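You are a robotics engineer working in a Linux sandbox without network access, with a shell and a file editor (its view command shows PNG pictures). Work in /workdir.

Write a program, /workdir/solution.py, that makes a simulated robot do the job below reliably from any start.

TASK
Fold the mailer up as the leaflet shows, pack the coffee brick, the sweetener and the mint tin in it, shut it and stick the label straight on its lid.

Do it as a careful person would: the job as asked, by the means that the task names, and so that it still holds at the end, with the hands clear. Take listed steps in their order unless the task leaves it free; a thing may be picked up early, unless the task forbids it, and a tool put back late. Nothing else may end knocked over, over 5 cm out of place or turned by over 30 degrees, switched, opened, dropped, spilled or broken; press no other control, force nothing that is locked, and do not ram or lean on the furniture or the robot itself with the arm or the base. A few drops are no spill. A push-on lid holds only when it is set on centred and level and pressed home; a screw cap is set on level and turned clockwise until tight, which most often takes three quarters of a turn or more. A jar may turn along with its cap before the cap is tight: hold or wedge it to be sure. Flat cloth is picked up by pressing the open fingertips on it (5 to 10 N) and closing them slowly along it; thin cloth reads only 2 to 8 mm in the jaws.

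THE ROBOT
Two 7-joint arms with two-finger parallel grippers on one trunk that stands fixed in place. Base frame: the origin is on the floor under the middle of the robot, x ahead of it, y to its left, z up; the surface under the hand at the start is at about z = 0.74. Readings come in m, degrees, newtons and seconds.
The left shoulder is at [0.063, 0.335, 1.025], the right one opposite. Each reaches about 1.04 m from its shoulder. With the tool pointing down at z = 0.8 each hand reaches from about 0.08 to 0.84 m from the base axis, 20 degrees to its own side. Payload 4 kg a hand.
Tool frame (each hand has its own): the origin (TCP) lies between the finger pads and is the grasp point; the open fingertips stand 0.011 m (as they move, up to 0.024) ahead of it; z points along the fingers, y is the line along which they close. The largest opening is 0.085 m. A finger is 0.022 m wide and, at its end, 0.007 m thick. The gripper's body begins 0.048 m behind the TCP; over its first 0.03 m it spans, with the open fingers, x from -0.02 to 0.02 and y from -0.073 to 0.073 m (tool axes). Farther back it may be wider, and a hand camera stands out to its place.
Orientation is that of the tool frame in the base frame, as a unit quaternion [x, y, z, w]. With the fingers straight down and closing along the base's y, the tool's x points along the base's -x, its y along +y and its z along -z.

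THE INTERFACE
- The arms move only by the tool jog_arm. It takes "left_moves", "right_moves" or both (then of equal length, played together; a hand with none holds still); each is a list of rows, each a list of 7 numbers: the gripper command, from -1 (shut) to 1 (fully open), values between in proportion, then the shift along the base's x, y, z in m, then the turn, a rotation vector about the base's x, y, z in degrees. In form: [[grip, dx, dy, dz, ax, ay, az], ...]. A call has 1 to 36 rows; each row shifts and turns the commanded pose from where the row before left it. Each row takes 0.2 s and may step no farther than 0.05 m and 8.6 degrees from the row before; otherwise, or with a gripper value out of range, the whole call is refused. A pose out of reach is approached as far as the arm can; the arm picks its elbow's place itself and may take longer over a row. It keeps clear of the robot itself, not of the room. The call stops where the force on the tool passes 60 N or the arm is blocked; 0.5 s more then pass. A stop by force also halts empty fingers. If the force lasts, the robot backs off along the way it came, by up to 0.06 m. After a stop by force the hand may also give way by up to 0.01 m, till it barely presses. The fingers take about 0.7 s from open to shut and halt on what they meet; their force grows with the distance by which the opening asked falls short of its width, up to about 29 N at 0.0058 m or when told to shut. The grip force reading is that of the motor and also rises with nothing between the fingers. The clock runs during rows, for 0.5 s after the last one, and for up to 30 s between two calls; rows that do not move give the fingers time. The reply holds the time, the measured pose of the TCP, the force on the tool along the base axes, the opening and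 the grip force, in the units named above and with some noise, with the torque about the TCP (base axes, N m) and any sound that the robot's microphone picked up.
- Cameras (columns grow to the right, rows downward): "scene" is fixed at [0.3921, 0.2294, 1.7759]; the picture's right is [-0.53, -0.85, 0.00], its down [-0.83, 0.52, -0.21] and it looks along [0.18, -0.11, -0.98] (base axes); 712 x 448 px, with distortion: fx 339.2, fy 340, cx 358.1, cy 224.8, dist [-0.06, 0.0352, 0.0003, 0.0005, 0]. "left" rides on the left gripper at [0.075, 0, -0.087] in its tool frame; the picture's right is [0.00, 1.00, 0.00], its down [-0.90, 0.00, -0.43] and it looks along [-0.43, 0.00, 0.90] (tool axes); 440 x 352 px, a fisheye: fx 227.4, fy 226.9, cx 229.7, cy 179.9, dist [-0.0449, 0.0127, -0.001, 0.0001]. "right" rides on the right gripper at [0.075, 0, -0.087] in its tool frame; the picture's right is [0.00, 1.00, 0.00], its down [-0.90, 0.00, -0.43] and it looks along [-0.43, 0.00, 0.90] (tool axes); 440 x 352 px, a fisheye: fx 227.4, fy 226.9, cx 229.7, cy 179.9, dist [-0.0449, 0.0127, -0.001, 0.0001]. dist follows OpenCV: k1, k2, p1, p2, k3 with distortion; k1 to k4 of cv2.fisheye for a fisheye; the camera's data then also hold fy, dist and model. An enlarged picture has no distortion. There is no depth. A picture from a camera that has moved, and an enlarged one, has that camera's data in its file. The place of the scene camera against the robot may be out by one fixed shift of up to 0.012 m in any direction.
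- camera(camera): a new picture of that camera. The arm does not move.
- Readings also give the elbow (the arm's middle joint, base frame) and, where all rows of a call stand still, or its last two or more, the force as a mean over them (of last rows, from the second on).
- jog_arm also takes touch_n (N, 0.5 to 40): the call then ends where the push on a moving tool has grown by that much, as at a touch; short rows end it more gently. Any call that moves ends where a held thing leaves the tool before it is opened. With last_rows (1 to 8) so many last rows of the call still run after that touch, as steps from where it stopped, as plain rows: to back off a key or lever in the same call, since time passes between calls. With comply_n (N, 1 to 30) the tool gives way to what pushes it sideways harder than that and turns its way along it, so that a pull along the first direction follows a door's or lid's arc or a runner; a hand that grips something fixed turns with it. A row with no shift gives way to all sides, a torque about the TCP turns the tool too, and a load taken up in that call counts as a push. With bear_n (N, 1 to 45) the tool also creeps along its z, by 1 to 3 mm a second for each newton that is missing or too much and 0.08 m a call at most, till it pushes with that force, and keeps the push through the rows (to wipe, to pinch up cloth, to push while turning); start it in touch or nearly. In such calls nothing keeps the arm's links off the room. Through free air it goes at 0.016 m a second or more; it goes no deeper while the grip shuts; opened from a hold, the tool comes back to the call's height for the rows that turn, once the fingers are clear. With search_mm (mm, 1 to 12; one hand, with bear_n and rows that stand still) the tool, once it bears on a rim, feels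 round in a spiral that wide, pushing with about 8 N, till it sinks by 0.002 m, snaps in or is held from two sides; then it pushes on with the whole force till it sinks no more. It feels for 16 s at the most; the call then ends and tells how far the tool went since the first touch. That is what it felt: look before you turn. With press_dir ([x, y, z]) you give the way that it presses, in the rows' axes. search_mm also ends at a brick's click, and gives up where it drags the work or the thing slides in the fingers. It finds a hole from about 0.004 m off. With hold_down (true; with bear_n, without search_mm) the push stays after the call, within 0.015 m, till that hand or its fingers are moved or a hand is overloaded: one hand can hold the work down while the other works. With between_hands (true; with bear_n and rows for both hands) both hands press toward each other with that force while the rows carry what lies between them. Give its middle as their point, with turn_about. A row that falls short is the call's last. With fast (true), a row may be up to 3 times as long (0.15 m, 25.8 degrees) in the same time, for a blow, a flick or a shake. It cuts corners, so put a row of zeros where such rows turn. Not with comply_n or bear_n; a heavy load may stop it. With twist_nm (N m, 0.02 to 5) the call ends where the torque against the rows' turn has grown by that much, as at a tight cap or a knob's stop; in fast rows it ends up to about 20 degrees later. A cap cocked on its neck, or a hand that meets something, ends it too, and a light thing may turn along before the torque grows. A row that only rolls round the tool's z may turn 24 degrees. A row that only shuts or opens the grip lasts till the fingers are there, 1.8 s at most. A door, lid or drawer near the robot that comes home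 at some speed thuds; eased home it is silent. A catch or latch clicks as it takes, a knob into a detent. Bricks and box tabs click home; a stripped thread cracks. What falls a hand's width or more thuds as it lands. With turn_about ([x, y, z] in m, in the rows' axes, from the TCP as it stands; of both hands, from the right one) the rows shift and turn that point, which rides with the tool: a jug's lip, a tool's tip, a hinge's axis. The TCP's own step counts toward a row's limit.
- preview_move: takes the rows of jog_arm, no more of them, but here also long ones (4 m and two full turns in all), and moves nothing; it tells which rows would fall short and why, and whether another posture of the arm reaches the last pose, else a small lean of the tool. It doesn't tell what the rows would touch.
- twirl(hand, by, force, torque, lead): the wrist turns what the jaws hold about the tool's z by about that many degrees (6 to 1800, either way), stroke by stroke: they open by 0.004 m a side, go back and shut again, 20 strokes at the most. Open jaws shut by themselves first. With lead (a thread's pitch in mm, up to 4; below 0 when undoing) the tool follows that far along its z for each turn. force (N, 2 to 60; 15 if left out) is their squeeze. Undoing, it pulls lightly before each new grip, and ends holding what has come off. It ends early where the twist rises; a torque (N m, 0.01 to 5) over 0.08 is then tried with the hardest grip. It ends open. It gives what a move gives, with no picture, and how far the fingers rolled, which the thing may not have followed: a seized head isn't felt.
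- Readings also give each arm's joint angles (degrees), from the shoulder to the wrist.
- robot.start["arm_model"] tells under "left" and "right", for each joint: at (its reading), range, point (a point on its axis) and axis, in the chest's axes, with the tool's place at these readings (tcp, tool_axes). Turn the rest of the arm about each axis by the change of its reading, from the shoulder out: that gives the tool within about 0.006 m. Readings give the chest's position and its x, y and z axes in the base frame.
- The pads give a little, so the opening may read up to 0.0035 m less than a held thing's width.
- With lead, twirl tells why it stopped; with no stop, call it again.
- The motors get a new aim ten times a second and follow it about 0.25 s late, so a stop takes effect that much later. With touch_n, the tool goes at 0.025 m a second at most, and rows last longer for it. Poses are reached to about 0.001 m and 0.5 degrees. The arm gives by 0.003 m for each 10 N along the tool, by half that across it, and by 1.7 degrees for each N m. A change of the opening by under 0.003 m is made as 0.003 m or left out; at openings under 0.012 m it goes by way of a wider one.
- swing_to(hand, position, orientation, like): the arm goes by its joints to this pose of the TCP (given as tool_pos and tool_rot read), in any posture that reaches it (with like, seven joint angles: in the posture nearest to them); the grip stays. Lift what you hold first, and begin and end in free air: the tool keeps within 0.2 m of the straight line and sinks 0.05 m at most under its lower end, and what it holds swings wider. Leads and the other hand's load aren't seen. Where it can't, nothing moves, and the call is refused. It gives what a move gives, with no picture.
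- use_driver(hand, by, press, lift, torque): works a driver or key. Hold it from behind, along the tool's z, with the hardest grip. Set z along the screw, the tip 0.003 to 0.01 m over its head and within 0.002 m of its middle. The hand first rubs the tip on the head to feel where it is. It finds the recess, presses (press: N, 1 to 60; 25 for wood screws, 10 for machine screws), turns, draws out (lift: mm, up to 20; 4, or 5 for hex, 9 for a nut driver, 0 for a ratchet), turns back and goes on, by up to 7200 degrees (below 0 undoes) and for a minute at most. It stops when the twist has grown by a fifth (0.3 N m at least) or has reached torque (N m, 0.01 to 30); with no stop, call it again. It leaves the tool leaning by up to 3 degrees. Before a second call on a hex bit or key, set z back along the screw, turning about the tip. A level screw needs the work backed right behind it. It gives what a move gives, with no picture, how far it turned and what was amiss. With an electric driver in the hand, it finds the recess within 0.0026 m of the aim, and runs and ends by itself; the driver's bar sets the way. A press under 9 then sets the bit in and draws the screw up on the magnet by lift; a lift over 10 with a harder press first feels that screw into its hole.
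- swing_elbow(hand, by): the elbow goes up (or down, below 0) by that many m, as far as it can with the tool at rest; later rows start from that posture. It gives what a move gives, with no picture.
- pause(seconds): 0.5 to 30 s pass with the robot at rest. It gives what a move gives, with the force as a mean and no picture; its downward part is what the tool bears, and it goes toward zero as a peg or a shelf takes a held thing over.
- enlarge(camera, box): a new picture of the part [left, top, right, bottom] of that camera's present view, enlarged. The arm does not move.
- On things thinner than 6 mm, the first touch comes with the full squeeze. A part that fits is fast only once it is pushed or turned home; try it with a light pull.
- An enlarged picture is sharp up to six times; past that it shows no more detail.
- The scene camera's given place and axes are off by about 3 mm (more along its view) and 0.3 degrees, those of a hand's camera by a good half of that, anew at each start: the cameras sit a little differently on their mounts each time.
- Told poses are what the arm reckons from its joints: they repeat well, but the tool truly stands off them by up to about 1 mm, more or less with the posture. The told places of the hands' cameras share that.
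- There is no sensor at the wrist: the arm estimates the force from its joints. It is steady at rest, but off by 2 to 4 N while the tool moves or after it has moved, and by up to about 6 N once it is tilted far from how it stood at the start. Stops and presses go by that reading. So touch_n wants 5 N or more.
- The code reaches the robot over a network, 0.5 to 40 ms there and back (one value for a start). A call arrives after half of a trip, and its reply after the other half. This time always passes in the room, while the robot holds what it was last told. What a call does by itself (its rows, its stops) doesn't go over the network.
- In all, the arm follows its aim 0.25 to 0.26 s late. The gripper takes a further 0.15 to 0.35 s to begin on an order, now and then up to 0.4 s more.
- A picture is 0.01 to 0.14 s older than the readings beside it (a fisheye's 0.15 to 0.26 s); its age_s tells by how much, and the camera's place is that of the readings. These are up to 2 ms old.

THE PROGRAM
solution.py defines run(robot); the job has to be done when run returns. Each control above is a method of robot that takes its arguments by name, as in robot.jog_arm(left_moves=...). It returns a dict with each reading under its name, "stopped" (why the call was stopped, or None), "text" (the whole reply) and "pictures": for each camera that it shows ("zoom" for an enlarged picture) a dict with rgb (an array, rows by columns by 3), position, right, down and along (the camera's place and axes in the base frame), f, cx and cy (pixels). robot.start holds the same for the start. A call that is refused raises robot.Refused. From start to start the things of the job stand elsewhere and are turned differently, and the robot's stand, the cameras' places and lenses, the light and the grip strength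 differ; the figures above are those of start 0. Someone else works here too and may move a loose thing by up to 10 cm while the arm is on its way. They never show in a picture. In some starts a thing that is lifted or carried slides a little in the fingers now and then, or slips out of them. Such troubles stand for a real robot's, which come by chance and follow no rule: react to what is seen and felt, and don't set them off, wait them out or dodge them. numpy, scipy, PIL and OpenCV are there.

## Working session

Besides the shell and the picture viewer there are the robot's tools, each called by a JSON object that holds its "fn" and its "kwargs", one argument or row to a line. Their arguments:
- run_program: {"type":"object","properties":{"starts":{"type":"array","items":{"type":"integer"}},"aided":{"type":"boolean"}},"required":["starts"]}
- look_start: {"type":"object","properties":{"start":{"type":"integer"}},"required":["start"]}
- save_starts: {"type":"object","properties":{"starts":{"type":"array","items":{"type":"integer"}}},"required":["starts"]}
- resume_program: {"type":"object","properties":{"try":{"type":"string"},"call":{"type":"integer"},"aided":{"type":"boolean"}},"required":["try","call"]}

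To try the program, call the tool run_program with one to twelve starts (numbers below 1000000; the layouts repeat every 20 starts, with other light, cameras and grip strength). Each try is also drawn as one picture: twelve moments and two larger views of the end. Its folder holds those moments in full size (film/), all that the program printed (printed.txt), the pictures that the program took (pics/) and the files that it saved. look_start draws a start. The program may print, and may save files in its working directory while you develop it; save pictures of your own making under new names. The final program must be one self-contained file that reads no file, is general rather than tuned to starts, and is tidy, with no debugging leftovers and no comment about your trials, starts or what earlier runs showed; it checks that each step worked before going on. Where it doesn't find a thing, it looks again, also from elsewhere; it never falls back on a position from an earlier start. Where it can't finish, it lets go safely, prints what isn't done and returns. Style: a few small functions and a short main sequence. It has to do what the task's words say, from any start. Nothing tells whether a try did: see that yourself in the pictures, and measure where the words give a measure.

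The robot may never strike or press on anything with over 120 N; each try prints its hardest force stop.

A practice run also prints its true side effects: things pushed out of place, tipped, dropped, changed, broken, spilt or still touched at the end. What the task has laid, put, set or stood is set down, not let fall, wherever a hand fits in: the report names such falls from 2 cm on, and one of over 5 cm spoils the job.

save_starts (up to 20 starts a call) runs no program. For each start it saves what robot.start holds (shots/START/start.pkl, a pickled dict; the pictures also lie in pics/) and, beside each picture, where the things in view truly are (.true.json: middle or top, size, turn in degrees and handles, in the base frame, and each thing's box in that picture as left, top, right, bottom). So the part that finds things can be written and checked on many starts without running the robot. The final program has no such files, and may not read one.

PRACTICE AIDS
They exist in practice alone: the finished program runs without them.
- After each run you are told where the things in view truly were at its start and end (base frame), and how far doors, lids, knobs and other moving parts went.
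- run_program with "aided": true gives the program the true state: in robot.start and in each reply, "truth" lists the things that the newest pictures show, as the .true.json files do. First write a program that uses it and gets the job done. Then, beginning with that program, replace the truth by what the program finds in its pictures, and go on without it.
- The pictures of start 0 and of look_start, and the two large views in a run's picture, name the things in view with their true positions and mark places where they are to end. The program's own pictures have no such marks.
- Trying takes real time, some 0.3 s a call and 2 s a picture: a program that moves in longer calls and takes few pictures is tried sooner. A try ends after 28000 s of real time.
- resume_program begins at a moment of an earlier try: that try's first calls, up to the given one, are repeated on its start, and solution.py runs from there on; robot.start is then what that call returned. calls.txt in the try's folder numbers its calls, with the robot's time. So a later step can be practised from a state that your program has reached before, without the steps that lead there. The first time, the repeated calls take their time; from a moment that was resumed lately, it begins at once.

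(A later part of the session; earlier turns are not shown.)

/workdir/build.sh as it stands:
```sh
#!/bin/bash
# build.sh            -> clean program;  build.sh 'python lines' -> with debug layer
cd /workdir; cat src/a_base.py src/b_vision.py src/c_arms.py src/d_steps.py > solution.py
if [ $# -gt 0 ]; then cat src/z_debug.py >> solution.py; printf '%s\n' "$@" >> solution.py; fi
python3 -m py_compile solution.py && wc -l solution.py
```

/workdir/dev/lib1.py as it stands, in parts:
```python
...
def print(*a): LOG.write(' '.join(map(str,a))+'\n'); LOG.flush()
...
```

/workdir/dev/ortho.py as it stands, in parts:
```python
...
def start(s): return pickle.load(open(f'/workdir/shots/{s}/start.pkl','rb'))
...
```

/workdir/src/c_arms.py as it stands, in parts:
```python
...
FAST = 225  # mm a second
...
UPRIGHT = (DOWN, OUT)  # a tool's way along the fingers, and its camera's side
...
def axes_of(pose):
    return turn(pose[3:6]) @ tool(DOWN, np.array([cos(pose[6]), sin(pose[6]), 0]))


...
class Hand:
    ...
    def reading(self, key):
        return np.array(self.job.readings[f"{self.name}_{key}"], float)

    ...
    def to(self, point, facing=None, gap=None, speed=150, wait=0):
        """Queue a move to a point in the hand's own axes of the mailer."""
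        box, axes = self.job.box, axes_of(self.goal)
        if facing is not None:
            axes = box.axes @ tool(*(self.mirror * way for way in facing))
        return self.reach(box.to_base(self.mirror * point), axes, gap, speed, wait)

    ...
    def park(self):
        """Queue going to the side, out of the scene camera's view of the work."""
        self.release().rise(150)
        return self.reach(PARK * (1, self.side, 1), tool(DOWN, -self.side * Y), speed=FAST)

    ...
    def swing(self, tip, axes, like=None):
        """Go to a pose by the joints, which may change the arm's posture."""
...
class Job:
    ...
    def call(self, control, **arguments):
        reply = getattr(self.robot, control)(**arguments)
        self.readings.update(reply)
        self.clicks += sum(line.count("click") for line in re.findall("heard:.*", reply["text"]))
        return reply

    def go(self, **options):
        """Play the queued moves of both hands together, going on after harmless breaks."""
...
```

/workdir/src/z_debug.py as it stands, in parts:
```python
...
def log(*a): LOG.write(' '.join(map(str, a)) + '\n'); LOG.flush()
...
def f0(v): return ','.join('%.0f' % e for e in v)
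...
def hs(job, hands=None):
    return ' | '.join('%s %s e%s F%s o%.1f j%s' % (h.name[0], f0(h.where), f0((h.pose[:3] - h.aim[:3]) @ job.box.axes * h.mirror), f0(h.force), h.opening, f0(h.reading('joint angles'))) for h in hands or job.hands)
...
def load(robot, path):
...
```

```bash
cd /workdir; cat src/b_vision.py
```

```text
# ---------------------------------------------------------------- vision

def outline(*chains, low=0.0, high=2.4, sides=(1,)):
    """Samples (x, y, low z, high z, outward x, outward y) of edges that run anticlockwise."""
    samples = []
    for chain, side in itertools.product(chains, sides):
        for start, end in zip(np.array(chain[:-1], float), np.array(chain[1:], float)):
            along, count = unit(end - start), max(1, int(np.linalg.norm(end - start) / 6))
            for x, y in np.linspace(start, end, count + 2)[1:-1]:
                samples.append((side * x, y, low, high, side * along[1], -along[0]))
    return np.array(samples)


def rectangle(length, width):
    return np.array([(-1, -1), (1, -1), (1, 1), (-1, 1), (-1, -1)]) * (length / 2, width / 2)


BOTH = (1, -1)
PANEL = ([(180, -64), (246, -61)], [(249, -47), (249, -23)], [(246, -21), (246, 21)],
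         [(249, 23), (249, 47)], [(246, 61), (180, 64)])
PANELS = outline(*PANEL, sides=BOTH)
FLAT_FRONT = outline([(12, -135), (100, -135), (137, -131.5), (162, -118), (162, -72)], sides=BOTH)
FLAT_LID = outline([(162, 72), (162, 118), (137, 131.5)],
                   [(118, 147), (135, 165), (152, 193), (152, 238), (92.5, 258.5)], sides=BOTH)
FLAT_FLAP = outline([(87.5, 270), (87.5, 303)], [(62, 328.5), (0, 328.5)], sides=BOTH)
BLANK = np.vstack([PANELS, FLAT_FRONT, FLAT_LID, FLAT_FLAP])
FRONT_WALL = outline([(12, -67.7), (98, -67.7)], high=69.7, sides=BOTH)
BACK_WALL = outline([(92, 67.7), (0, 67.7)], high=71.3, sides=BOTH)
INNER_FOOT = [(180.5, -60), (180.5, 60)]
SIDE_WALL = [(104.4, -66), (104.4, 66)]
LABEL_TOP = 75.0
LABEL_EDGES = rectangle(95, 95)
LABEL = outline(LABEL_EDGES, low=LABEL_TOP, high=LABEL_TOP)
FEEDER = outline([(60, -24), (60, 95), (-60, 95), (-60, -24)], high=LABEL_TOP)  # in the label's frame
PLAN_STEP = 4.0
PLAN = grid(np.arange(100, 1100, PLAN_STEP), np.arange(-640, 640, PLAN_STEP))
SURE = 0.35  # the support or score from which a fit is trusted
BLUE, BROWN = 0.3, 0.68  # on the card layer, the table lies under the one and card over the other
GOODS = {  # length, width, and how much a warmth and a greenness look like it (1 is fully)
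    "coffee brick": (82, 48, lambda warm, green: (warm > 0.6) * (-green - 0.03) / 0.2),
    "sweetener": (76, 46, lambda warm, green: (warm > 0.75) * (green - 0.05) / 0.18),
    "mint tin": (51, 51, lambda warm, green: (warm < 0.6) * (green - 0.05) / 0.3),
}


class Picture:
    """A camera's picture as layers of light and of colour, measured from the table's blue."""

    def __init__(self, data):
        self.data = data
        self.position = 1000 * np.array(data["position"]) - TABLE
        self.axes = np.array([data["right"], data["down"], data["along"]], float)
        smooth = cv2.GaussianBlur(np.asarray(data["rgb"], np.float32), (0, 0), 0.8) + 8
        red, _, blue = np.moveaxis(np.log(smooth), -1, 0)
        layers = {"light": np.minimum(red, blue), "card": red - blue}
        red, green, blue = np.moveaxis(np.log(-np.log(1 - smooth / 265)), -1, 0)  # highlights unbleached
        layers.update(warm=red - blue, green=green - (red + blue) / 2)
        table = layers["card"] < np.percentile(layers["card"][::4, ::4], 15)
        self.layers = {name: layer - np.median(layer[table]) for name, layer in layers.items()}
        self.layers["card"] /= np.clip(np.percentile(self.layers["card"][::4, ::4], 88), 0.45, 0.72)

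    def correct(self, seen, true):
        """Move the camera so that what it saw at one frame lies at the other."""
        self.position = true.to_base(seen.from_base(self.position))
        self.axes = self.axes @ seen.axes @ true.axes.T
        return self

    def hide(self, centres, radius):
        """Blank out what lies behind balls of this radius."""
        for centre, u, v in zip(centres, *np.nan_to_num(self.pixels(centres), nan=-1e4)):
            size = self.data["f"] * radius / np.linalg.norm(centre - self.position)
            for layer in self.layers.values():
                cv2.circle(layer, (int(u), int(v)), int(size), np.nan, cv2.FILLED)

    def pixels(self, points):
        x, y, z = np.moveaxis((points - self.position) @ self.axes.T, -1, 0)
        z = np.where(z > 1, z, np.nan)
        u, v, k = x / z, y / z, self.data.get("dist")
        r2 = u * u + v * v + 1e-12
        if self.data.get("model") == "fisheye":
            t = np.arctan(np.sqrt(r2))
            stretch = t * np.polyval([k[3], k[2], k[1], k[0], 1], t * t) / np.sqrt(r2)
            u, v = u * stretch, v * stretch
        elif k is not None:
            stretch = np.polyval([k[4], k[1], k[0], 1], r2)
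            u, v = (u * stretch + 2 * k[2] * u * v + k[3] * (r2 + 2 * u * u),
                    v * stretch + 2 * k[3] * u * v + k[2] * (r2 + 2 * v * v))
        return (self.data["f"] * u + self.data["cx"] - 0.5,
                self.data.get("fy", self.data["f"]) * v + self.data["cy"] - 0.5)

    def sample(self, layer, points):
        """The layer's values where the points show; NaN outside the picture."""
        u, v = np.nan_to_num(self.pixels(points), nan=-9)
        return ndimage.map_coordinates(self.layers[layer], [v, u], order=1, cval=np.nan)


def silhouette(picture, frame, edges):
    """The edges as points and normals in the frame: a wall's foot from outside, else its top."""
    normals = np.column_stack([edges[:, 4:], np.zeros(len(edges))])
    points = edges[:, :3].copy()
    inside = np.sum((frame.from_base(picture.position) - points) * normals, 1) < 0
    points[inside, 2] = edges[inside, 3]
    known = np.isfinite(points[:, 2])
    return points[known], normals[known]


def edge_offsets(picture, layer, points, normals, reach):
    """How far out along each normal the thing's edge shows; NaN where it does not."""
    steps = np.arange(-reach - 4, reach + 4.1, 0.5)
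    profile = picture.sample(layer, points[:, None] + steps[:, None] * normals[:, None])
    slope = np.nan_to_num(ndimage.gaussian_filter1d(profile, 2.0, order=1, mode="nearest"))
    best, rows = 8 + slope[:, 8:-8].argmin(1), np.arange(len(points))
    inner, outer = profile[rows, best - 8], profile[rows, best + 8]
    if layer == "card":
        found = (inner > 0.55) & (outer < np.minimum(0.7, inner - 0.3))
    else:
        found = inner - outer > 0.15
    return np.where(found & (np.abs(steps[best]) < reach), steps[best], np.nan)


def fit_edges(pictures, layer, edges, frame, free_scale=False):
    """The nearby frame that fits the pictures, and how well they pin its weaker direction (1 is well)."""
    prior = np.diag([0.3, 0.3, 1e3, 2e3 if free_scale else 1e12])
    for reach in (14, 7, 4):
        rows, offsets = [], []
        for picture in pictures:
            p, n = silhouette(picture, frame, edges)
            offsets.append(edge_offsets(picture, layer, frame.to_base(p), n @ frame.axes.T, reach))
            rows.append(np.column_stack([n[:, :2], np.cross(p, n)[:, 2], np.sum(p * n, 1)]))
        rows, offsets = np.vstack(rows), np.concatenate(offsets)
        rows, offsets = rows[np.isfinite(offsets)], offsets[np.isfinite(offsets)]
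        step = np.zeros(4)
        for width in np.geomspace(reach, 1.5, 6):
            weighted = rows.T / (1 + ((offsets - rows @ step) / width) ** 2) ** 2
            step = np.linalg.solve(weighted @ rows + prior, weighted @ offsets)
        x, y, _ = frame.to_base([step[0], step[1], 0])
        frame = Frame(x, y, frame.yaw + np.degrees(step[2]), frame.scale + step[3])
    normals = rows[np.abs(offsets - rows @ step) < 2, :2]
    seen, known = (np.linalg.eigvalsh(each.T @ each)[0] for each in (normals, edges[:, 4:]))
    return frame, seen / known


def search(picture, plan, points, weights, centres, yaws):
    """The frame at which weighted points score most on a plan view of the picture, and that score."""
    plan, eye, best = np.nan_to_num(plan), picture.position, (None, -np.inf)
    centres = centres.reshape(-1, 1, 3)
    stretch = (eye[2] / (eye[2] - points[:, 2]))[:, None]
    for yaw in yaws:
        ground = eye[:2] + (centres + points @ turn(Z * yaw).T - eye)[..., :2] * stretch
        cells = np.rint((ground - PLAN[0, 0, :2]) / PLAN_STEP).astype(int)
        scores = plan.take(cells[..., 0] * plan.shape[1] + cells[..., 1], mode="clip") @ weights
        if scores.max() > best[1]:
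            best = (Frame(*centres[scores.argmax(), 0, :2], yaw), scores.max())
    return best


def search_card(picture, edges, guess, spread, swing):
    """A rough frame of the mailer within so many mm and degrees of a guess."""
    points, normals = silhouette(picture, guess, edges[::1 + len(edges) // 100])
    plan = np.clip((picture.sample("card", PLAN) - 0.45) / 0.25, -1, 1)
    weights = np.repeat([1.0, -1.0], len(points))
    for step, margin in ((12, 12), (3, 5)):
        span = np.arange(-spread, spread + 1, step)
        yaws = guess.yaw + np.arange(-swing, swing + 0.1, step / 3)
        probes = np.vstack([points - margin * normals, points + margin * normals])
        guess, _ = search(picture, plan, probes, weights, grid(guess.x + span, guess.y + span), yaws)
        spread, swing = 15, 5
    return guess


def search_square(picture, centres):
    """A rough frame of the label, as a white square whose turn is known to a quarter."""
    points, normals = silhouette(picture, Frame(0, 0, 0), LABEL[::2])
    probes = np.vstack([points - 7 * normals, points + 7 * normals])
    weights = np.repeat([1.0, -1.0], len(points))
    plan = ndimage.grey_closing(np.nan_to_num(picture.sample("light", PLAN)), size=3).clip(-0.2, 0.4)
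    rough, _ = search(picture, plan, probes, weights, centres, np.arange(0, 90, 6))
    span = np.arange(-12, 13, 2)
    return search(picture, plan, probes, weights, grid(rough.x + span, rough.y + span),
                  rough.yaw + np.arange(-8, 9, 2))[0]


def search_label(pictures, centres):
    """The label's frame, with y toward the dark feeder's body; None if it does not show."""
    def feeder_fit(frame):
        steps = []
        for picture in pictures:
            points, normals = silhouette(picture, frame, FEEDER)
            inner, outer = (picture.sample("light", frame.to_base(points + margin * normals))
                            for margin in (-6, 6))
            steps.append(np.clip(outer - inner, -0.3, 0.3) * (inner < 0))
        return np.nansum(steps)

    fits = [fit_edges([each], "light", LABEL, search_square(each, centres)) for each in pictures]
    label, support = max(fits, key=lambda fit: fit[1])
    turns = [Frame(label.x, label.y, wrap(label.yaw + 90 * quarter)) for quarter in range(4)]
    return max(turns, key=feeder_fit) if support > SURE else None


def find_good(pictures, name, centres):
    """The frame of a good near one of the centres, x along its length; None if it does not show."""
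    length, width, likeness = GOODS[name]
    edges, span, fits = outline(rectangle(length, width), low=15, high=15), np.arange(-9, 10, 1.5), []
    for picture in pictures:
        warm, green = (np.nan_to_num(picture.sample(layer, PLAN)) for layer in ("warm", "green"))
        plan = ndimage.grey_closing(likeness(warm, green).clip(0, 1), size=5) + 0.15 * (warm > 0.3)
        points, normals = silhouette(picture, Frame(0, 0, 0), edges)
        probes = np.vstack([points * (0.5, 0.5, 1), points - 3 * normals, points + 6 * normals])
        weights = np.repeat([0.5, 0.5, -1], len(points)) / len(points)
        rough, _ = search(picture, plan, probes[::2], weights[::2], centres, np.arange(0, 180, 20))
        fits.append(search(picture, plan, probes, weights, grid(rough.x + span, rough.y + span),
                           rough.yaw + np.arange(-16, 17)))
    good, score = max(fits, key=lambda fit: fit[1])
    return good if score > SURE else None


def table_depth(picture):
    """Where the free table begins and ends in front of the robot."""
    table = picture.sample("card", PLAN) < BLUE
    table = ndimage.binary_opening(table, np.ones((3, 3)))
    xs, ys = PLAN[:, 0, 0], PLAN[0, :, 1]
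    near = xs[np.argmax(table[:, (ys > -400) & (ys < 300)].mean(1) > 0.12)]
    ends = xs[::-1][table[::-1, (ys > -150) & (ys < 100)].argmax(0)]
    return near, np.percentile(ends, 30)
```

```bash
cd /workdir; cat dev/dry2.py; cat dev/arm.py; ls dev; tail -40 solution.py | cut -c1-200
```

```text
import sys,pickle,json,glob
for f in ('a_base','b_vision','c_arms','d_steps'): exec(open(f'/workdir/src/{f}.py').read())
time.sleep=lambda t:None
sys.path.insert(0,'/workdir/dev'); from arm import Arm
import os; V=os.environ.get('V'); K=float(os.environ.get('K',0))
if os.environ.get('X'): exec(open(os.environ['X']).read())
def truth(s):
    T={}
    for f in glob.glob(f'/workdir/shots/{s}/pics/*.true.json'):
        j=json.load(open(f))
        for t in (j if isinstance(j,list) else j['things']): T[t['name']]=t
    return T
TF=lambda t:Frame(t['centre'][0]*1000,t['centre'][1]*1000,t['yaw'])
class Fake:
    class Refused(Exception): pass
    def __init__(s,st): s.start=st; s.r={k:v for k,v in st.items() if k not in('pictures',)}; s.r['text']=''; s.r['left_contact_force']=s.r['right_contact_force']=[0,0,32]; s.arm={h:Arm(st['arm_model'][h]) for h in('left','right')}; s.ev=[]; s.stat={}; s.step=''; s.t={}
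    def upd(s,h,p,R):
        s.r[h+'_tool_pos']=p.tolist(); s.r[h+'_tool_rot']=Rotation.from_matrix(R).as_quat().tolist()
        hand=s.job.left if h=='left' else s.job.right; pose=pose_of(1000*p-TABLE+TIP*R[:,2],R)
        A=s.arm[h]; A.q,ep,er=A.solve(p,R,A.q); j=np.degrees(A.q); s.r[h+'_joint angles']=j.tolist(); s.r[h+'_elbow']=A.fk(A.q)[3][3].tolist()
        a=s.stat.setdefault((s.step,h[0]),[]); a.append([*j,ep,er])
    def jog_arm(s,**k):
        for h in ('left','right'):
            rows=k.get(h+'_moves')
            if not rows: continue
            n=len(rows); assert n<=36
            for r in rows:
                assert np.linalg.norm(r[1:4])<=0.05 and np.linalg.norm(r[4:])<=8.6,(s.step,r)
                s.upd(h,np.array(s.r[h+'_tool_pos'])+r[1:4],turn(r[4:])@Rotation.from_quat(s.r[h+'_tool_rot']).as_matrix())
            o=(r[0]+1)*42.5; s.r[h+'_opening']=max(o,48 if 'pack' in s.step else 2.8)/1000
        s.t[s.step]=s.t.get(s.step,0)+0.5+0.2*n
        if V: print('   ',s.step,*[h.name[0]+' '+','.join('%.0f'%v for v in h.where)+' j'+','.join('%.0f'%v for v in h.reading('joint angles')) for h in s.job.hands if h.name+'_moves' in k])
        return dict(s.r,stopped=None,text='heard: click, click' if k.get('bear_n')==44 else '')
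    def swing_to(s,hand,position,orientation,like):
        A=s.arm[hand]; old=A.q; R=Rotation.from_quat(orientation).as_matrix(); A.q=A.solve(np.array(position),R,np.radians(like),iters=30,like=np.radians(like),k=.3)[0]; s.ev.append('swing:%s/%s:%.0f'%(s.step,hand[0],np.degrees(abs(A.q-old).max())))
        if V: print('    swing',np.degrees(old).round(),np.degrees(A.q).round())
        s.upd(hand,np.array(position),Rotation.from_quat(orientation).as_matrix()); s.t[s.step]=s.t.get(s.step,0)+10; return dict(s.r,stopped=None)
def look(job,*a): job.stand(); return True
Job.look=Job.glance=look; Job.sees_past=lambda *a:True; Job.picture=lambda *a:None; Job.close_up=lambda *a:None
calibrate=lambda j:None; fit_edges=lambda p,l,e,f:(f,99)
for s in map(int,sys.argv[1:]) if sys.argv[1:] else range(20):
    st=pickle.load(open(f'/workdir/shots/{s}/start.pkl','rb')); T=truth(s); rb=Fake(st); job=rb.job=Job(rb); job.pictures=[type('P',(),dict(sample=lambda s,l,p:1-p[...,2]/86))()]*3
    near,far=table_depth(job.scene); table_depth_=table_depth
    G=dict(globals()); table_depth=lambda p:(near,far); search_label=lambda *a:TF(T['label']); search_card=lambda *a:TF(T['mailer']); find_good=lambda p,n,a:TF(T[n])
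    o='%2d'%s
    for pl,step,*a in plan(job):
        rb.step=step.__name__+''.join('.'+getattr(x,'name',x)[0] for x in a); b=job.box
        attempt(job,pl,step,*a)
        if step.__name__.startswith(('slide','place')) and 'label' not in rb.step:
            area=RIGHT_AREA+RIGHT_ROOM if rb.step.endswith('.r') else LEFT_AREA+LEFT_ROOM if rb.step.endswith('.l') else BLANK_AREA if 'lid' not in rb.step else [(-105,105,-70,70)]
            o+=' %.0f,%.0f(c%.0f)'%(job.box.x,job.box.y,crowding(job,job.box,area))
    notes=[]
    for k,v in rb.stat.items():
        v=np.array(v); n=''
        if v[:,7].max()>3 or v[:,8].max()>2: n+=' SHORT%.0f,%.0f'%(v[:,7].max(),v[:,8].max())
        if v[:,1].min()<3: n+=' j2=%.0f'%v[:,1].min()
        if v[:,5].min()<8 and 'label' not in k[0]: n+=' j6=%.0f'%v[:,5].min()
        if abs(v[:,2]).max()>90: n+=' j3=%.0f'%abs(v[:,2]).max()
        if n: notes.append('%s/%s%s;'%(*k,n))
    print(o,'t=%.0f'%sum(rb.t.values()),*rb.ev,'\n   ',*notes)
    table_depth=table_depth_
# a joint-level model of one arm: FK from arm_model, least-norm IK
import numpy as np
from scipy.spatial.transform import Rotation as Ro
def rod(a,t):
    K=np.array([[0,-a[2],a[1]],[a[2],0,-a[0]],[-a[1],a[0],0]]); return np.eye(3)+np.sin(t)*K+(1-np.cos(t))*K@K
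class Arm:
    def __init__(s,m,chest=(0,0,1.025)):
        s.q0=np.radians(m['at']); s.q=s.q0.copy(); s.lim=np.radians(m['range']); s.P=np.array(m['point'])+chest
        s.A=np.array(m['axis']); s.A/=np.linalg.norm(s.A,axis=1)[:,None]; s.p0=np.array(m['tcp'])+chest; s.R0=Ro.from_matrix(np.array(m['tool_axes']).T).as_matrix()
    def fk(s,q):
        R,t=np.eye(3),np.zeros(3); ax=[];pt=[]
        for i in range(7):
            ax.append(R@s.A[i]); pt.append(R@s.P[i]+t); r=rod(s.A[i],q[i]-s.q0[i]); t=t+R@(s.P[i]-r@s.P[i]); R=R@r
        p=R@s.p0+t; ax=np.array(ax); pt=np.array(pt)
        return p,R@s.R0,np.vstack([np.cross(ax,p-pt).T,ax.T]),pt
    def solve(s,p,R,q,iters=6,lam=0.01,w=0.3,like=None,k=0.):
        for _ in range(iters):
            a,b,J,_p=s.fk(q); M=R@b.T; v=np.array([M[2,1]-M[1,2],M[0,2]-M[2,0],M[1,0]-M[0,1]])/2; n=np.linalg.norm(v); v=v*np.arctan2(n,(np.trace(M)-1)/2)/max(n,1e-12)
            e=np.r_[p-a,w*v]; J=J*np.array([1,1,1,w,w,w])[:,None]
            if np.linalg.norm(e)<2e-4 and not k: break
            for _ in range(2):
                H=J.T@np.linalg.inv(J@J.T+lam**2*np.eye(6)); d=H@e
                if k: d=d+(np.eye(7)-H@J)@(like-q)*k
                out=(q+d<s.lim[:,0])|(q+d>s.lim[:,1])
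                if not out.any(): break
                J=J*~out
            q=np.clip(q+d/max(1,abs(d).max()/.25),*s.lim.T)
        return q,np.linalg.norm(e[:3])*1000,np.degrees(np.linalg.norm(e[3:])/w)
arm.py
col.py
dry.py
dry2.py
e1.py
e2.py
e3.py
e4.py
e5.py
e6.py
e7.py
e7h.py
e8.py
e8b.py
g1.py
g2.py
g3.py
g4.py
g5.py
g6.py
jl.py
k2.py
kin.py
leaf.py
lib0.py
lib1.py
lk.py
ortho.py
qs.py
s1.py
s2.py
s3.py
sub.py
v1.py
v2.py
v3.py
v4.py
v5.py
v6.py
        try: r = step(job, *a)
        except Blocked as e: log('  BLOCKED', str(e)[:150], hs(job)); raise
        if not r: log('  FAILED')
        return r
    inner.__name__ = step.__name__
    return inner
for _n in 'survey slide_blank crease_front_wall place_for_flap crease_flap raise_lid crease_back_wall place_for_side fold_ears square_walls crease_inner_wall raise_outer_wall roll_inner_wall pack plac
def EXTRA(job): pass
RESUME, FIRST, LAST, DEBUG_TRIES = None, 0, 99, 3
RESUME,FIRST,LAST='/workdir/runs/086_start58/state%02d.pkl',8,7
def EXTRA(job):
    hand=job.right
    def facing(end, angle):
        return (-np.interp(angle,(90,135),(0.75,0.55)), np.interp(angle,(20,70),(0,0.35)), -1), OUT
    def sweep(end, angles, speed):
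        for angle in angles:
            off = 11 + 4 * sin(angle)
            x, y = 100 + 50 * cos(angle) + off * sin(angle), 69 - 50 * sin(angle) + off * cos(angle)
            hand.to((x, end * y, 14), facing(end, angle), speed=speed)
    hand.to((230, -30, 130), UPRIGHT, 0, FAST)
    job.go()
    for h in job.hands:
        for by in (0.3,0.3):
            t=job.readings['clock']
            try:
                r=job.call('swing_elbow',hand=h.name,by=by); log('elbow',r['clock']-t,r['text'][:150].replace('\n',' | '),hs(job,[h]))
            except job.robot.Refused as e: log('refused',e)
    hold(job, job.other(hand), *ON_FLOOR)
    end=1
    hand.to((200, end * 30, 110), facing(end, 0))
    hand.path([(190, end * 130, 110), (145, end * 130, 14)])
    job.go()
    for a in (-20,0,15,30,45,60,75,90,110,135,162,90):
        sweep(1,(a,),85)
        try: job.go()
        except Blocked as e: log('BLOCKED',e); a=999
        S['now']={}
        job.close_up(job.box.to_base((80,40,100)),130); job.picture('left')
        log(a,hs(job),angles(),'rlw',S['now'].get('mailer right lid wing',{}).get('now'))
        if a==999: break
```

```bash
cd /workdir; cat > /tmp/x.py <<'EOF'
RESUME,FIRST,LAST='/workdir/runs/086_start58/state%02d.pkl',8,7
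def EXTRA(job):
    hand=job.right
    hand.to((230, -30, 200), UPRIGHT, 0, FAST)
    job.go()
    def el(h,by):
        t=job.readings['clock']
        try:
            r=job.call('swing_elbow',hand=h.name,by=by); log('elbow',by,'%.1f'%(r['clock']-t),r['stopped'],hs(job,[h]),f0(1000*h.reading('elbow')))
        except job.robot.Refused as e: log('refused',e)
    for by in (-0.02,-0.03,0.3,0.02,0.02,0.01,-0.06,0.06,-0.04): el(hand,by)
    t=job.readings['clock']; hand.swing(hand.aim[:3],axes_of(hand.aim)); log('swing',job.readings['clock']-t,hs(job,[hand]))
    hand.park(); job.go(); log(hs(job,[hand]))
    t=job.readings['clock']; hand.swing(hand.aim[:3],axes_of(hand.aim)); log('swing',job.readings['clock']-t,hs(job,[hand]))
    hand.to((230, -30, 200), UPRIGHT, 0, FAST)
    job.go(); log(hs(job,[hand]))
EOF
./build.sh "$(cat /tmp/x.py)"; grep -h "swing #" -B1 runs/088_start20/log.txt runs/088_start32/log.txt | cut -c1-150 | head -20
```

```text
1543 solution.py
    . #129 t=283 r 418,-108,271 e1,0,1 F2,1,1 o0.0 j-68,32,-92,101,-148,-82,61
   swing #130 t=299 -35,8,-30,101,4,72,-86
--
    . #169 t=400 l 331,-105,269 e0,0,-1 F0,4,2 o80.2 j-35,8,-30,102,-176,-71,94
   swing #170 t=415 -32,8,-27,102,4,71,-85
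--
    . #288 t=611 r 230,-19,200 e-0,0,-0 F1,1,-0 o52.0 j-11,31,-44,89,22,68,-125
   swing #289 t=618 -24,50,-1,103,-88,68,-148
--
    . #295 t=626 l 150,30,170 e-0,-0,-0 F1,3,1 o0.0 j20,34,34,95,-50,71,-58
   swing #296 t=628 8,37,-3,131,-122,60,-134
```

{"fn": "resume_program", "kwargs": {
  "try": "086_start58",
  "call": 82,
  "aided": true
}}

```text
start 58: the program ran to its end; ended at 179 s after 14 calls; force stops 0; side effects: none; picture: runs/091_start58/film.png
truly, at the start (base frame, m): mailer middle [0.441, -0.119, 0.741], turned -77.0 degrees; coffee brick middle [0.401, 0.195, 0.751], turned -144.0 degrees; mailer inside top [0.445, -0.118, 0.743], turned -77.0 degrees; sweetener middle [0.546, 0.201, 0.75], turned 81.0 degrees; mint tin middle [0.795, 0.146, 0.75], turned -99.0 degrees; label middle [0.506, -0.435, 0.815], turned -91.0 degrees; mailer left back ear middle [0.508, 0.031, 0.741], turned to 0.0 degrees (shut 90.0, open 0.0); mailer left lid wing middle [0.61, 0.043, 0.741], turned to 0.0 degrees (shut 90.0, open 0.0); mailer left inner wall middle [0.392, 0.088, 0.741], turned to 0.0 degrees (shut 90.0, open 0.0); mailer left wall top middle [0.4, 0.052, 0.741], turned to 0.0 degrees (shut 90.0, open 0.0); mailer left outer wall middle [0.409, 0.015, 0.741], turned to 0.0 degrees (shut 90.0, open 0.0); mailer right outer wall middle [0.474, -0.253, 0.741], turned to 0.0 degrees (shut 90.0, open 0.0); mailer right wall top middle [0.482, -0.29, 0.741], turned to 0.0 degrees (shut 90.0, open 0.0); mailer back wall middle [0.54, -0.095, 0.741], turned to -0.0 degrees (shut 90.0, open 0.0); mailer right back ear middle [0.569, -0.222, 0.741], turned to 0.0 degrees (shut 90.0, open 0.0); mailer lid middle [0.636,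 -0.072, 0.741], turned to -0.0 degrees (shut 90.0, open 0.0)
truly, at the end (base frame, m): mailer middle [0.5, -0.056, 0.741], turned -90.0 degrees; coffee brick middle [0.404, 0.203, 0.751], turned -146.0 degrees; mailer inside top [0.504, -0.056, 0.743], turned -90.0 degrees; sweetener middle [0.57, 0.231, 0.75], turned 91.0 degrees; mint tin middle [0.795, 0.146, 0.75], turned -99.0 degrees; label middle [0.506, -0.435, 0.815], turned -91.0 degrees; mailer front wall middle [0.432, -0.056, 0.776], turned to 87.6 degrees (shut 90.0, open 0.0); mailer left front ear middle [0.419, 0.071, 0.774], turned to -27.0 degrees (shut 90.0, open 0.0); mailer lid middle [0.582, -0.056, 0.875], turned to 0.3 degrees (shut 90.0, open 0.0); mailer left lid wing middle [0.582, 0.062, 0.876], turned to 0.2 degrees (shut 90.0, open 0.0); mailer tuck flap middle [0.58, -0.056, 0.969], turned to 22.8 degrees (shut 90.0, open 0.0); mailer right lid wing middle [0.581, -0.174, 0.876], turned to 0.1 degrees (shut 90.0, open 0.0); mailer back wall middle [0.571, -0.056, 0.776], turned to 83.5 degrees (shut 90.0, open 0.0); mailer left outer wall middle [0.501, 0.082, 0.742], turned to 0.1 degrees (shut 90.0, open 0.0); mailer left back ear middle [0.585, 0.07, 0.773], turned to -27.3 degrees (shut 90.0, open 0.0); mailer right front ear middle [0.419, -0.183, 0.774], turned to -27.0 degrees (shut 90.0, open 0.0)
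truly, parts that move: mailer left back ear turns from 90 (shut) to 0 (open) degrees: 0 at the start, -27.3 to 0 on the way, -27.3 at the end; mailer left lid wing turns from 90 (shut) to 0 (open) degrees: 0 at the start, 0 to 0.2 on the way, 0.2 at the end; mailer left inner wall turns from 90 (shut) to 0 (open) degrees: 0 at the start, 0 to 0 on the way, 0 at the end; mailer left wall top turns from 90 (shut) to 0 (open) degrees: 0 at the start, -0.5 to 0 on the way, -0.5 at the end; mailer left outer wall turns from 90 (shut) to 0 (open) degrees: 0 at the start, 0 to 0.1 on the way, 0.1 at the end; mailer right outer wall turns from 90 (shut) to 0 (open) degrees: 0 at the start, 0 to 0 on the way, 0 at the end; mailer right wall top turns from 90 (shut) to 0 (open) degrees: 0 at the start, 0 to 0 on the way, 0 at the end; mailer back wall turns from 90 (shut) to 0 (open) degrees: -0 at the start, -0 to 83.5 on the way, 83.5 at the end
```

```bash
cd /workdir; grep -v '^    \.' runs/091_start58/log.txt | cut -c1-200
```

```text
elbow -0.02 1.8 None r 230,-29,201 e-0,1,1 F2,-0,1 o0.0 j-27,26,-47,98,20,65,-116 219,-419,1404
elbow -0.03 1.5 None r 230,-29,201 e0,1,1 F2,0,0 o0.0 j-37,35,-67,98,33,71,-128 243,-478,1374
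   TEXT #86 right hand SHORT: row 1
elbow 0.3 2.1 None r 230,-29,201 e-0,1,1 F2,1,1 o0.0 j-14,22,-27,98,10,63,-106 206,-372,1417
elbow 0.02 0.9 None r 230,-29,201 e-0,1,1 F2,1,1 o0.0 j-14,22,-27,98,10,63,-106 206,-372,1417
elbow 0.02 0.8 None r 230,-29,201 e-0,1,1 F2,1,1 o0.0 j-14,22,-27,98,10,63,-106 206,-372,1417
elbow 0.01 0.8 None r 230,-29,201 e-0,1,1 F2,1,1 o0.0 j-14,22,-27,98,10,63,-106 206,-372,1417
elbow -0.06 2.3 None r 230,-29,201 e-0,1,1 F2,2,1 o0.0 j-39,39,-74,98,38,74,-133 256,-499,1357
elbow 0.06 2.0 None r 230,-29,201 e-0,1,1 F2,2,1 o0.0 j-21,24,-37,98,15,64,-111 212,-394,1412
elbow -0.04 1.8 None r 230,-29,201 e-0,1,1 F2,1,2 o0.0 j-37,35,-68,98,34,71,-129 244,-479,1373
   swing #93 t=173 -6,20,-17,99,7,62,-102
swing 2.9000000000000057 r 230,-30,200 e0,0,0 F4,2,0 o0.0 j-6,20,-17,99,7,62,-102
r 325,-101,270 e0,-1,-0 F1,2,-1 o0.0 j-20,6,-13,102,1,71,-83
   swing #95 t=177 -31,8,-25,102,3,71,-85
swing 2.0999999999999943 r 325,-100,270 e0,0,0 F0,1,-0 o0.0 j-31,8,-25,102,3,71,-85
r 231,-30,200 e1,-0,0 F2,1,0 o0.0 j-15,22,-29,99,12,63,-108
END t=179
```

```bash
cd /workdir; for s in 20 21 26 27; do echo "#### $s"; awk '/^== 2[45] /{p=1} p' runs/088_start$s/log.txt | grep -v "sees" | cut -c1-190 | awk '/TEXT/{n++; if(n>3) next} !/TEXT/{n=0} {print}' | head -32; done
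```

```text
#### 20
#### 21
== 24 fold_wing left #228 t=501
    . #231 t=520 l 221,-20,190 e1,0,0 F-3,0,1 o0.0 j-20,31,9,114,-62,70,144
  look27 #234 t=520 513,32,-90 err 2.7,-0.4,0.2 q=2.07 bw=88 fw=90 llw=89 lwt=92 riw=90 row=90 rwt=90 tf=67
== 25 fold_wing right #234 t=520
   STOP #235 stopped in row 5 (right hand): the held thing left the tool; the commanded pose is now the measured one
    . #236 t=529 l 134,-16,141 e0,-1,0 F-2,-1,1 o60.0 j22,34,35,106,-56,67,-47 | r 241,41,200 e1,1,-0 F-0,1,1 o0.0 j-50,87,-104,88,45,71,54
  look28 #239 t=529 513,33,-90 err 1.9,-0.0,0.0 q=2.86 bw=89 fw=90 lbe=90 lfe=90 liw=87 llw=89 low=90 lwt=92 rwt=90 tf=67
    . #240 t=530 l 104,-17,67 e-0,-2,-0 F-2,-1,-0 o60.0 j22,41,30,109,-66,59,-40
    . #241 t=532 l 105,-16,63 e0,1,17 F1,-2,31 o62.8 j21,42,29,109,-67,59,-38
    . #242 t=533 l 105,-17,63 e3,1,17 F5,-2,32 o63.1 j21,42,29,110,-67,58,-38
    . #244 t=544 r 219,-20,190 e-1,0,-0 F-0,1,-0 o0.0 j-42,34,-34,116,127,-45,-51
   TEXT #245 right hand SHORT: row 26 (row 26: joint 6, 7 at its end; short by 0.007 m and 7.0 degrees)
   TEXT #246 right hand SHORT: row 1 (row 1: joint 6, 7 at its end; short by 0.004 m and 4.0 degrees)
   TEXT #247 right hand SHORT: row 1 (row 1: joint 6, 7 at its end; short by 0.004 m and 4.0 degrees)
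  look29 #253 t=558 513,33,-90 err 1.9,-0.0,0.0 q=2.86 
  BLOCKED out of reach l 104,-16,62 e-0,0,0 F4,-2,30 o63.1 j21,42,29,110,-67,58,-38 | r 407,-113,262 e0,0,0 F1,1,-0 o0.0 j39,64,129,106,128,-117,-176
   TEXT #254 right hand SHORT: row 1 (row 1: joint 6, 7 at its end; short by 0.008 m and 0.0 degrees)
   TEXT #255 right hand SHORT: row 1 (row 1: joint 6, 7 at its end; short by 0.018 m and 0.0 degrees)
    . #255 t=559 r 408,-115,272 e0,0,0 F0,2,-0 o0.0 j39,62,129,105,129,-118,-175
    . #256 t=564 l 103,-20,275 e-1,-4,-15 F-2,-0,2 o70.3 j29,22,37,94,-46,78,-69
   TEXT #257 right hand SHORT: row 2 (row 2: joint 6, 7 at its end; short by 0.002 m and 5.0 degrees)
   TEXT #258 right hand SHORT: row 1 (row 1: joint 6, 7 at its end; short by 0.002 m and 5.0 degrees)
   TEXT #259 right hand SHORT: row 1 (row 1: joint 6, 7 at its end; short by 0.002 m and 5.0 degrees)
    . #266 t=573 l 348,-113,291 e0,-0,1 F1,-1,1 o70.3 j32,6,45,100,-4,76,-76
   TEXT #267 right hand SHORT: row 1 (row 1: joint 6, 7 at its end; short by 0.006 m and 0.0 degrees)
   TEXT #268 right hand SHORT: row 1 (row 1: joint 6, 7 at its end; short by 0.014 m and 1.0 degrees)
    . #268 t=574 r 414,-121,277 e0,0,0 F0,0,0 o0.0 j39,62,131,105,130,-117,-175
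   TEXT #269 right hand SHORT: row 2 (row 2: joint 6, 7 at its end; short by 0.005 m and 4.0 degrees)
   TEXT #270 right hand SHORT: row 1 (row 1: joint 6, 7 at its end; short by 0.005 m and 4.0 degrees)
   TEXT #271 right hand SHORT: row 1 (row 1: joint 6, 7 at its end; short by 0.006 m and 4.0 degrees)
UNFINISHED out of reach
#### 26
== 24 fold_wing left #269 t=618
    . #272 t=634 l 220,-21,190 e-0,-1,-0 F-0,1,-1 o0.0 j-21,31,8,115,-62,69,144
  look32 #275 t=634 511,32,-89 err 0.1,-0.3,0.5 q=1.96 bw=88 fw=90 llw=90 lwt=92 riw=98 row=90 rwt=81 tf=66
== 25 fold_wing right #275 t=634
   STOP #276 stopped in row 5 (right hand): the held thing left the tool; the commanded pose is now the measured one
    . #277 t=643 l 134,-15,141 e0,0,0 F-1,-0,-1 o60.0 j21,33,33,106,-56,66,-48 | r 240,39,199 e-0,-1,-1 F-4,-0,-3 o0.0 j-50,88,-106,88,47,72,53
  look33 #280 t=643 512,31,-89 err 0.8,-1.2,0.5 q=1.86 bw=89 fw=90 lbe=90 lfe=90 liw=87 llw=90 low=90 lwt=92 rwt=81 tf=66
    . #281 t=645 l 104,-15,67 e0,0,-0 F0,-0,0 o60.0 j21,41,28,109,-65,58,-41
    . #282 t=646 l 103,-15,65 e-2,2,19 F1,-4,34 o64.2 j21,42,28,109,-67,59,-38
    . #283 t=647 l 103,-15,64 e3,4,17 F7,-3,31 o65.0 j21,41,28,110,-67,58,-38
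    . #285 t=657 r 221,-21,191 e1,-1,1 F-6,1,-2 o0.0 j-43,35,-35,116,128,-46,-51
   TEXT #286 right hand SHORT: row 26 (row 26: joint 6, 7 at its end; short by 0.007 m and 6.0 degrees)
   TEXT #287 right hand SHORT: row 1 (row 1: joint 6, 7 at its end; short by 0.007 m and 6.0 degrees)
   TEXT #288 right hand SHORT: row 1 (row 1: joint 6, 7 at its end; short by 0.006 m and 6.0 degrees)
  look34 #294 t=670 512,31,-89 err 0.8,-1.2,0.5 q=1.86 
  BLOCKED out of reach l 102,-15,64 e-0,0,0 F6,-2,30 o65.0 j21,41,28,110,-68,57,-38 | r 402,-115,263 e0,0,0 F-1,1,-2 o0.0 j39,63,128,106,128,-117,-175
   TEXT #295 right hand SHORT: row 1 (row 1: joint 6, 7 at its end; short by 0.008 m and 0.0 degrees)
   TEXT #296 right hand SHORT: row 1 (row 1: joint 6, 7 at its end; short by 0.018 m and 0.0 degrees)
    . #296 t=671 r 403,-117,273 e0,0,0 F-1,-1,-1 o0.0 j39,62,129,105,129,-118,-175
    . #297 t=677 l 100,-20,273 e-2,-5,-17 F-0,-2,-0 o69.9 j29,22,37,95,-46,77,-70
   TEXT #298 right hand SHORT: row 2 (row 2: joint 6, 7 at its end; short by 0.003 m and 5.0 degrees)
   TEXT #299 right hand SHORT: row 1 (row 1: joint 6, 7 at its end; short by 0.002 m and 5.0 degrees)
   TEXT #300 right hand SHORT: row 1 (row 1: joint 6, 7 at its end; short by 0.003 m and 5.0 degrees)
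    . #307 t=686 l 351,-108,291 e-0,1,1 F-0,-1,0 o69.9 j31,6,44,101,-4,75,-76
   TEXT #308 right hand SHORT: row 1 (row 1: joint 6, 7 at its end; short by 0.006 m and 0.0 degrees)
   TEXT #309 right hand SHORT: row 1 (row 1: joint 6, 7 at its end; short by 0.014 m and 0.0 degrees)
    . #309 t=688 r 411,-124,277 e0,0,0 F-1,-0,-3 o0.0 j39,62,131,105,130,-118,-176
   TEXT #310 right hand SHORT: row 2 (row 2: joint 6, 7 at its end; short by 0.006 m and 4.0 degrees)
   TEXT #311 right hand SHORT: row 1 (row 1: joint 6, 7 at its end; short by 0.006 m and 4.0 degrees)
   TEXT #312 right hand SHORT: row 1 (row 1: joint 6, 7 at its end; short by 0.006 m and 4.0 degrees)
UNFINISHED out of reach
#### 27
== 24 fold_wing left #230 t=531
    . #233 t=550 l 220,-22,189 e-0,-2,-1 F-2,-3,-0 o0.0 j-22,31,6,114,-62,69,143
  look29 #236 t=550 512,30,-90 err 2.9,-0.8,-0.2 q=1.21 bw=88 fw=90 llw=89 lwt=78 riw=90 row=90 rwt=89 tf=67
== 25 fold_wing right #236 t=550
   STOP #237 stopped in row 4 (right hand): the held thing left the tool; the commanded pose is now the measured one
    . #238 t=559 l 135,-16,141 e1,-1,-0 F-3,1,0 o60.8 j21,33,33,105,-55,66,-49 | r 240,41,200 e0,1,-0 F-0,-1,-1 o0.0 j-51,87,-105,88,46,71,53
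  look30 #241 t=559 512,32,-90 err 3.4,1.0,-0.1 q=2.00 bw=89 fw=90 lfe=90 liw=101 llw=89 low=90 lwt=78 rwt=89 tf=67
    . #242 t=561 l 105,-16,68 e1,-1,1 F-2,-0,2 o60.8 j21,41,28,108,-64,58,-41
    . #243 t=563 l 107,-16,62 e2,1,16 F2,-5,29 o60.1 j19,42,27,109,-66,58,-38
    . #244 t=564 l 106,-16,60 e4,3,17 F5,-2,31 o65.5 j19,42,27,110,-67,57,-37
   STOP #245 stopped in row 27 (left hand): the held thing left the tool; the commanded pose is now the measured one
  look31 #246 t=575 512,32,-90 err 3.4,1.0,-0.1 q=2.00 
  BLOCKED the hold on the mailer is lost l 103,-20,44 e0,-0,0 F-2,-1,1 o60.3 j20,43,26,110,-68,56,-37 | r 220,-20,190 e0,0,-0 F-1,1,-0 o0.0 j-43,34,-35,117,126,-44,-50
    . #247 t=576 r 220,-20,290 e0,0,0 F-0,0,-2 o0.0 j-43,21,-33,110,130,-59,-65
    . #248 t=580 l 103,-20,291 e0,0,1 F-2,-0,0 o70.5 j27,21,35,92,-45,79,-71
   TEXT #249 right hand SHORT: row 26 (row 26: joint 6, 7 at its end; short by 0.005 m and 6.0 degrees)
   TEXT #250 right hand SHORT: row 1 (row 1: joint 6, 7 at its end; short by 0.003 m and 4.0 degrees)
   TEXT #251 right hand SHORT: row 1 (row 1: joint 6, 7 at its end; short by 0.003 m and 4.0 degrees)
    . #258 t=595 l 348,-113,291 e1,-0,1 F-1,0,1 o70.5 j29,5,42,101,-4,75,-76
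   TEXT #259 right hand SHORT: row 1 (row 1: joint 6, 7 at its end; short by 0.006 m and 0.0 degrees)
   TEXT #260 right hand SHORT: row 1 (row 1: joint 6, 7 at its end; short by 0.014 m and 0.0 degrees)
    . #260 t=596 r 406,-114,275 e0,0,0 F-0,-1,-1 o0.0 j40,61,129,104,129,-118,-175
   TEXT #261 right hand SHORT: row 2 (row 2: joint 6, 7 at its end; short by 0.003 m and 6.0 degrees)
   TEXT #262 right hand SHORT: row 1 (row 1: joint 6, 7 at its end; short by 0.003 m and 6.0 degrees)
   TEXT #263 right hand SHORT: row 1 (row 1: joint 6, 7 at its end; short by 0.003 m and 5.0 degrees)
UNFINISHED out of reach
```

```bash
cd /workdir; python3 - <<'EOF'
import pickle,glob
for d in sorted(glob.glob('shots/*/start.pkl'),key=lambda p:int(p.split('/')[1])):
    s=pickle.load(open(d,'rb')); print(d.split('/')[1],[int(v) for v in s['left_joint angles']],[int(v) for v in s['right_joint angles']])
EOF
grep -v "sees" runs/088_start20/log.txt | cut -c1-190 | awk '/TEXT/{n++; if(n>2) next} !/TEXT/{n=0} {print}' | awk 'NR<14 || /==|TEXT|STOP|BLOCK|UNF/' | head -50
```

```text
0 [27, 26, 50, 91, -20, 72, -153] [-8, 31, -45, 78, 22, 78, 142]
1 [-37, 38, -67, 83, 35, 81, 149] [11, 35, -28, 68, 16, 80, 141]
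2 [-18, 36, -55, 79, 29, 79, 143] [-14, 31, -50, 84, 24, 75, 142]
3 [27, 22, 52, 82, -17, 83, -155] [40, 17, -4, 81, 1, 81, 135]
4 [23, 33, 49, 77, -24, 81, -155] [0, 32, -38, 75, 20, 78, 142]
5 [36, 32, 63, 85, -28, 80, -151] [5, 35, -34, 75, 19, 74, 140]
6 [-44, 27, -69, 84, 25, 85, 155] [19, 23, -20, 76, 8, 81, 140]
7 [34, 34, 72, 90, -33, 79, -139] [12, 36, -28, 69, 17, 77, 140]
8 [-7, 21, -27, 87, 10, 74, 158] [-1, 19, -39, 83, 12, 81, 142]
9 [-11, 27, -40, 87, 18, 71, 149] [-18, 31, -55, 84, 26, 77, 141]
10 [-1, 16, -33, 88, 9, 78, 147] [-22, 33, -61, 83, 29, 80, 139]
11 [-5, 29, -40, 78, 18, 79, 145] [-1, 19, -40, 81, 12, 83, 141]
12 [20, 29, 49, 89, -23, 71, -147] [39, 19, -5, 90, 1, 70, 134]
13 [27, 16, 59, 93, -14, 78, -145] [34, 16, -9, 87, 2, 76, 135]
14 [1, 9, -22, 89, 3, 81, 156] [10, 20, -28, 79, 9, 82, 142]
15 [-36, 28, -67, 90, 26, 79, 146] [9, 22, -31, 80, 11, 79, 139]
16 [-36, 41, -67, 78, 37, 84, 150] [16, 21, -23, 75, 8, 84, 141]
17 [21, 24, 39, 89, -15, 72, -159] [21, 23, -16, 78, 6, 79, 141]
18 [4, 33, -33, 75, 18, 76, 142] [-13, 17, -47, 87, 12, 81, 144]
19 [7, 20, -31, 78, 10, 83, 141] [39, 38, 72, 90, -37, 78, -142]
20 [132, -44, 78, 89, 43, 98, 129] [15, 23, -24, 76, 9, 82, 139]
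21 [17, 26, 55, 76, -21, 88, -143] [1, 33, -39, 70, 20, 82, 141]
26 [29, 27, 49, 86, -21, 76, -157] [34, 16, -10, 82, 3, 81, 134]
27 [32, 29, 58, 82, -25, 81, -153] [1, 21, -39, 81, 13, 82, 139]
32 [28, 33, 71, 89, -32, 80, -134] [21, 23, -18, 73, 7, 84, 140]
42 [-10, 26, -38, 84, 16, 75, 150] [-15, 30, -51, 81, 23, 79, 143]
58 [3, 34, -33, 78, 19, 73, 141] [-26, 32, -67, 79, 29, 86, 140]
77 [8, 29, 47, 73, -21, 86, -143] [40, 19, -4, 88, 1, 72, 134]
== 0 survey  #0 t=0
    . #1 t=9 l 380,401,270 e0,1,0 F-1,1,1 o0.0 j129,-7,136,103,5,71,-84 | r 379,400,271 e-1,-0,1 F1,-1,0 o0.0 j10,6,20,103,-2,72,-79
  look1 #5 t=9 470,-0,-96 err -6.2,-3.3,0.2 q=1.02 
  good coffee brick 486,327 err -2.5,-2.6,1.0
  good sweetener 618,246 err -7.5,-6.1,-2.0
  good mint tin 834,270 err -8.5,-3.6,68.0
  near 372 far 904 label err -6.0,-1.1,0.5
== 1 slide_blank  #5 t=9
    . #6 t=19 l 183,-83,110 e0,0,-0 F-1,1,1 o0.0 j169,-27,139,116,25,46,-128 | r 182,83,112 e-0,-0,2 F-0,-1,0 o0.0 j26,35,15,92,-11,54,-102
  look2 #9 t=19 476,1,-96 err -0.3,-1.9,-0.0 q=0.90 
  calib True -6,-2 0.14 0.9984 err -0.1,-1.0,0.0
    . #10 t=21 l 183,-82,10 e1,1,-0 F-1,1,1 o0.0 j172,-42,143,120,47,34,-147 | r 182,83,11 e-1,-0,1 F-0,0,2 o0.0 j24,45,13,95,-14,42,-100
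    . #11 t=23 l 175,-74,0 e4,-2,1 F6,-4,5 o0.0 j174,-44,144,118,47,35,-148 | r 173,72,1 e2,1,2 F3,1,-0 o0.0 j26,46,13,97,-15,39,-102
== 2 crease_front_wall  #16 t=26
   TEXT #24 left hand SHORT: row 1 (row 1: joint 1 at its end; short by 0.011 m and 0.0 degrees)
   TEXT #25 left hand SHORT: row 1 (row 1: joint 1 at its end; short by 0.021 m and 1.0 degrees)
  BLOCKED out of reach l 29,-145,61 e-0,0,0 F-1,2,2 o0.0 j175,-66,95,115,70,75,-109 | r 0,44,9 e0,0,0 F-0,4,29 o0.0 j10,55,-12,89,-44,38,-72
== 2 slide_blank  #38 t=50
== 2 crease_front_wall  #49 t=60
   TEXT #50 left hand SHORT: row 10 (row 10: joint 1 at its end; short by 0.019 m and 6.0 degrees)
   TEXT #51 left hand SHORT: row 1 (row 1: joint 1 at its end; short by 0.022 m and 7.0 degrees)
  BLOCKED out of reach l 46,-117,111 e-0,0,0 F1,3,2 o0.0 j175,-60,94,106,63,78,-110 | r 30,46,115 e0,0,0 F-0,3,1 o0.0 j-1,45,-20,88,-29,50,-85
== 2 slide_blank  #64 t=77
== 2 crease_front_wall  #64 t=77
UNFINISHED debug tries
```

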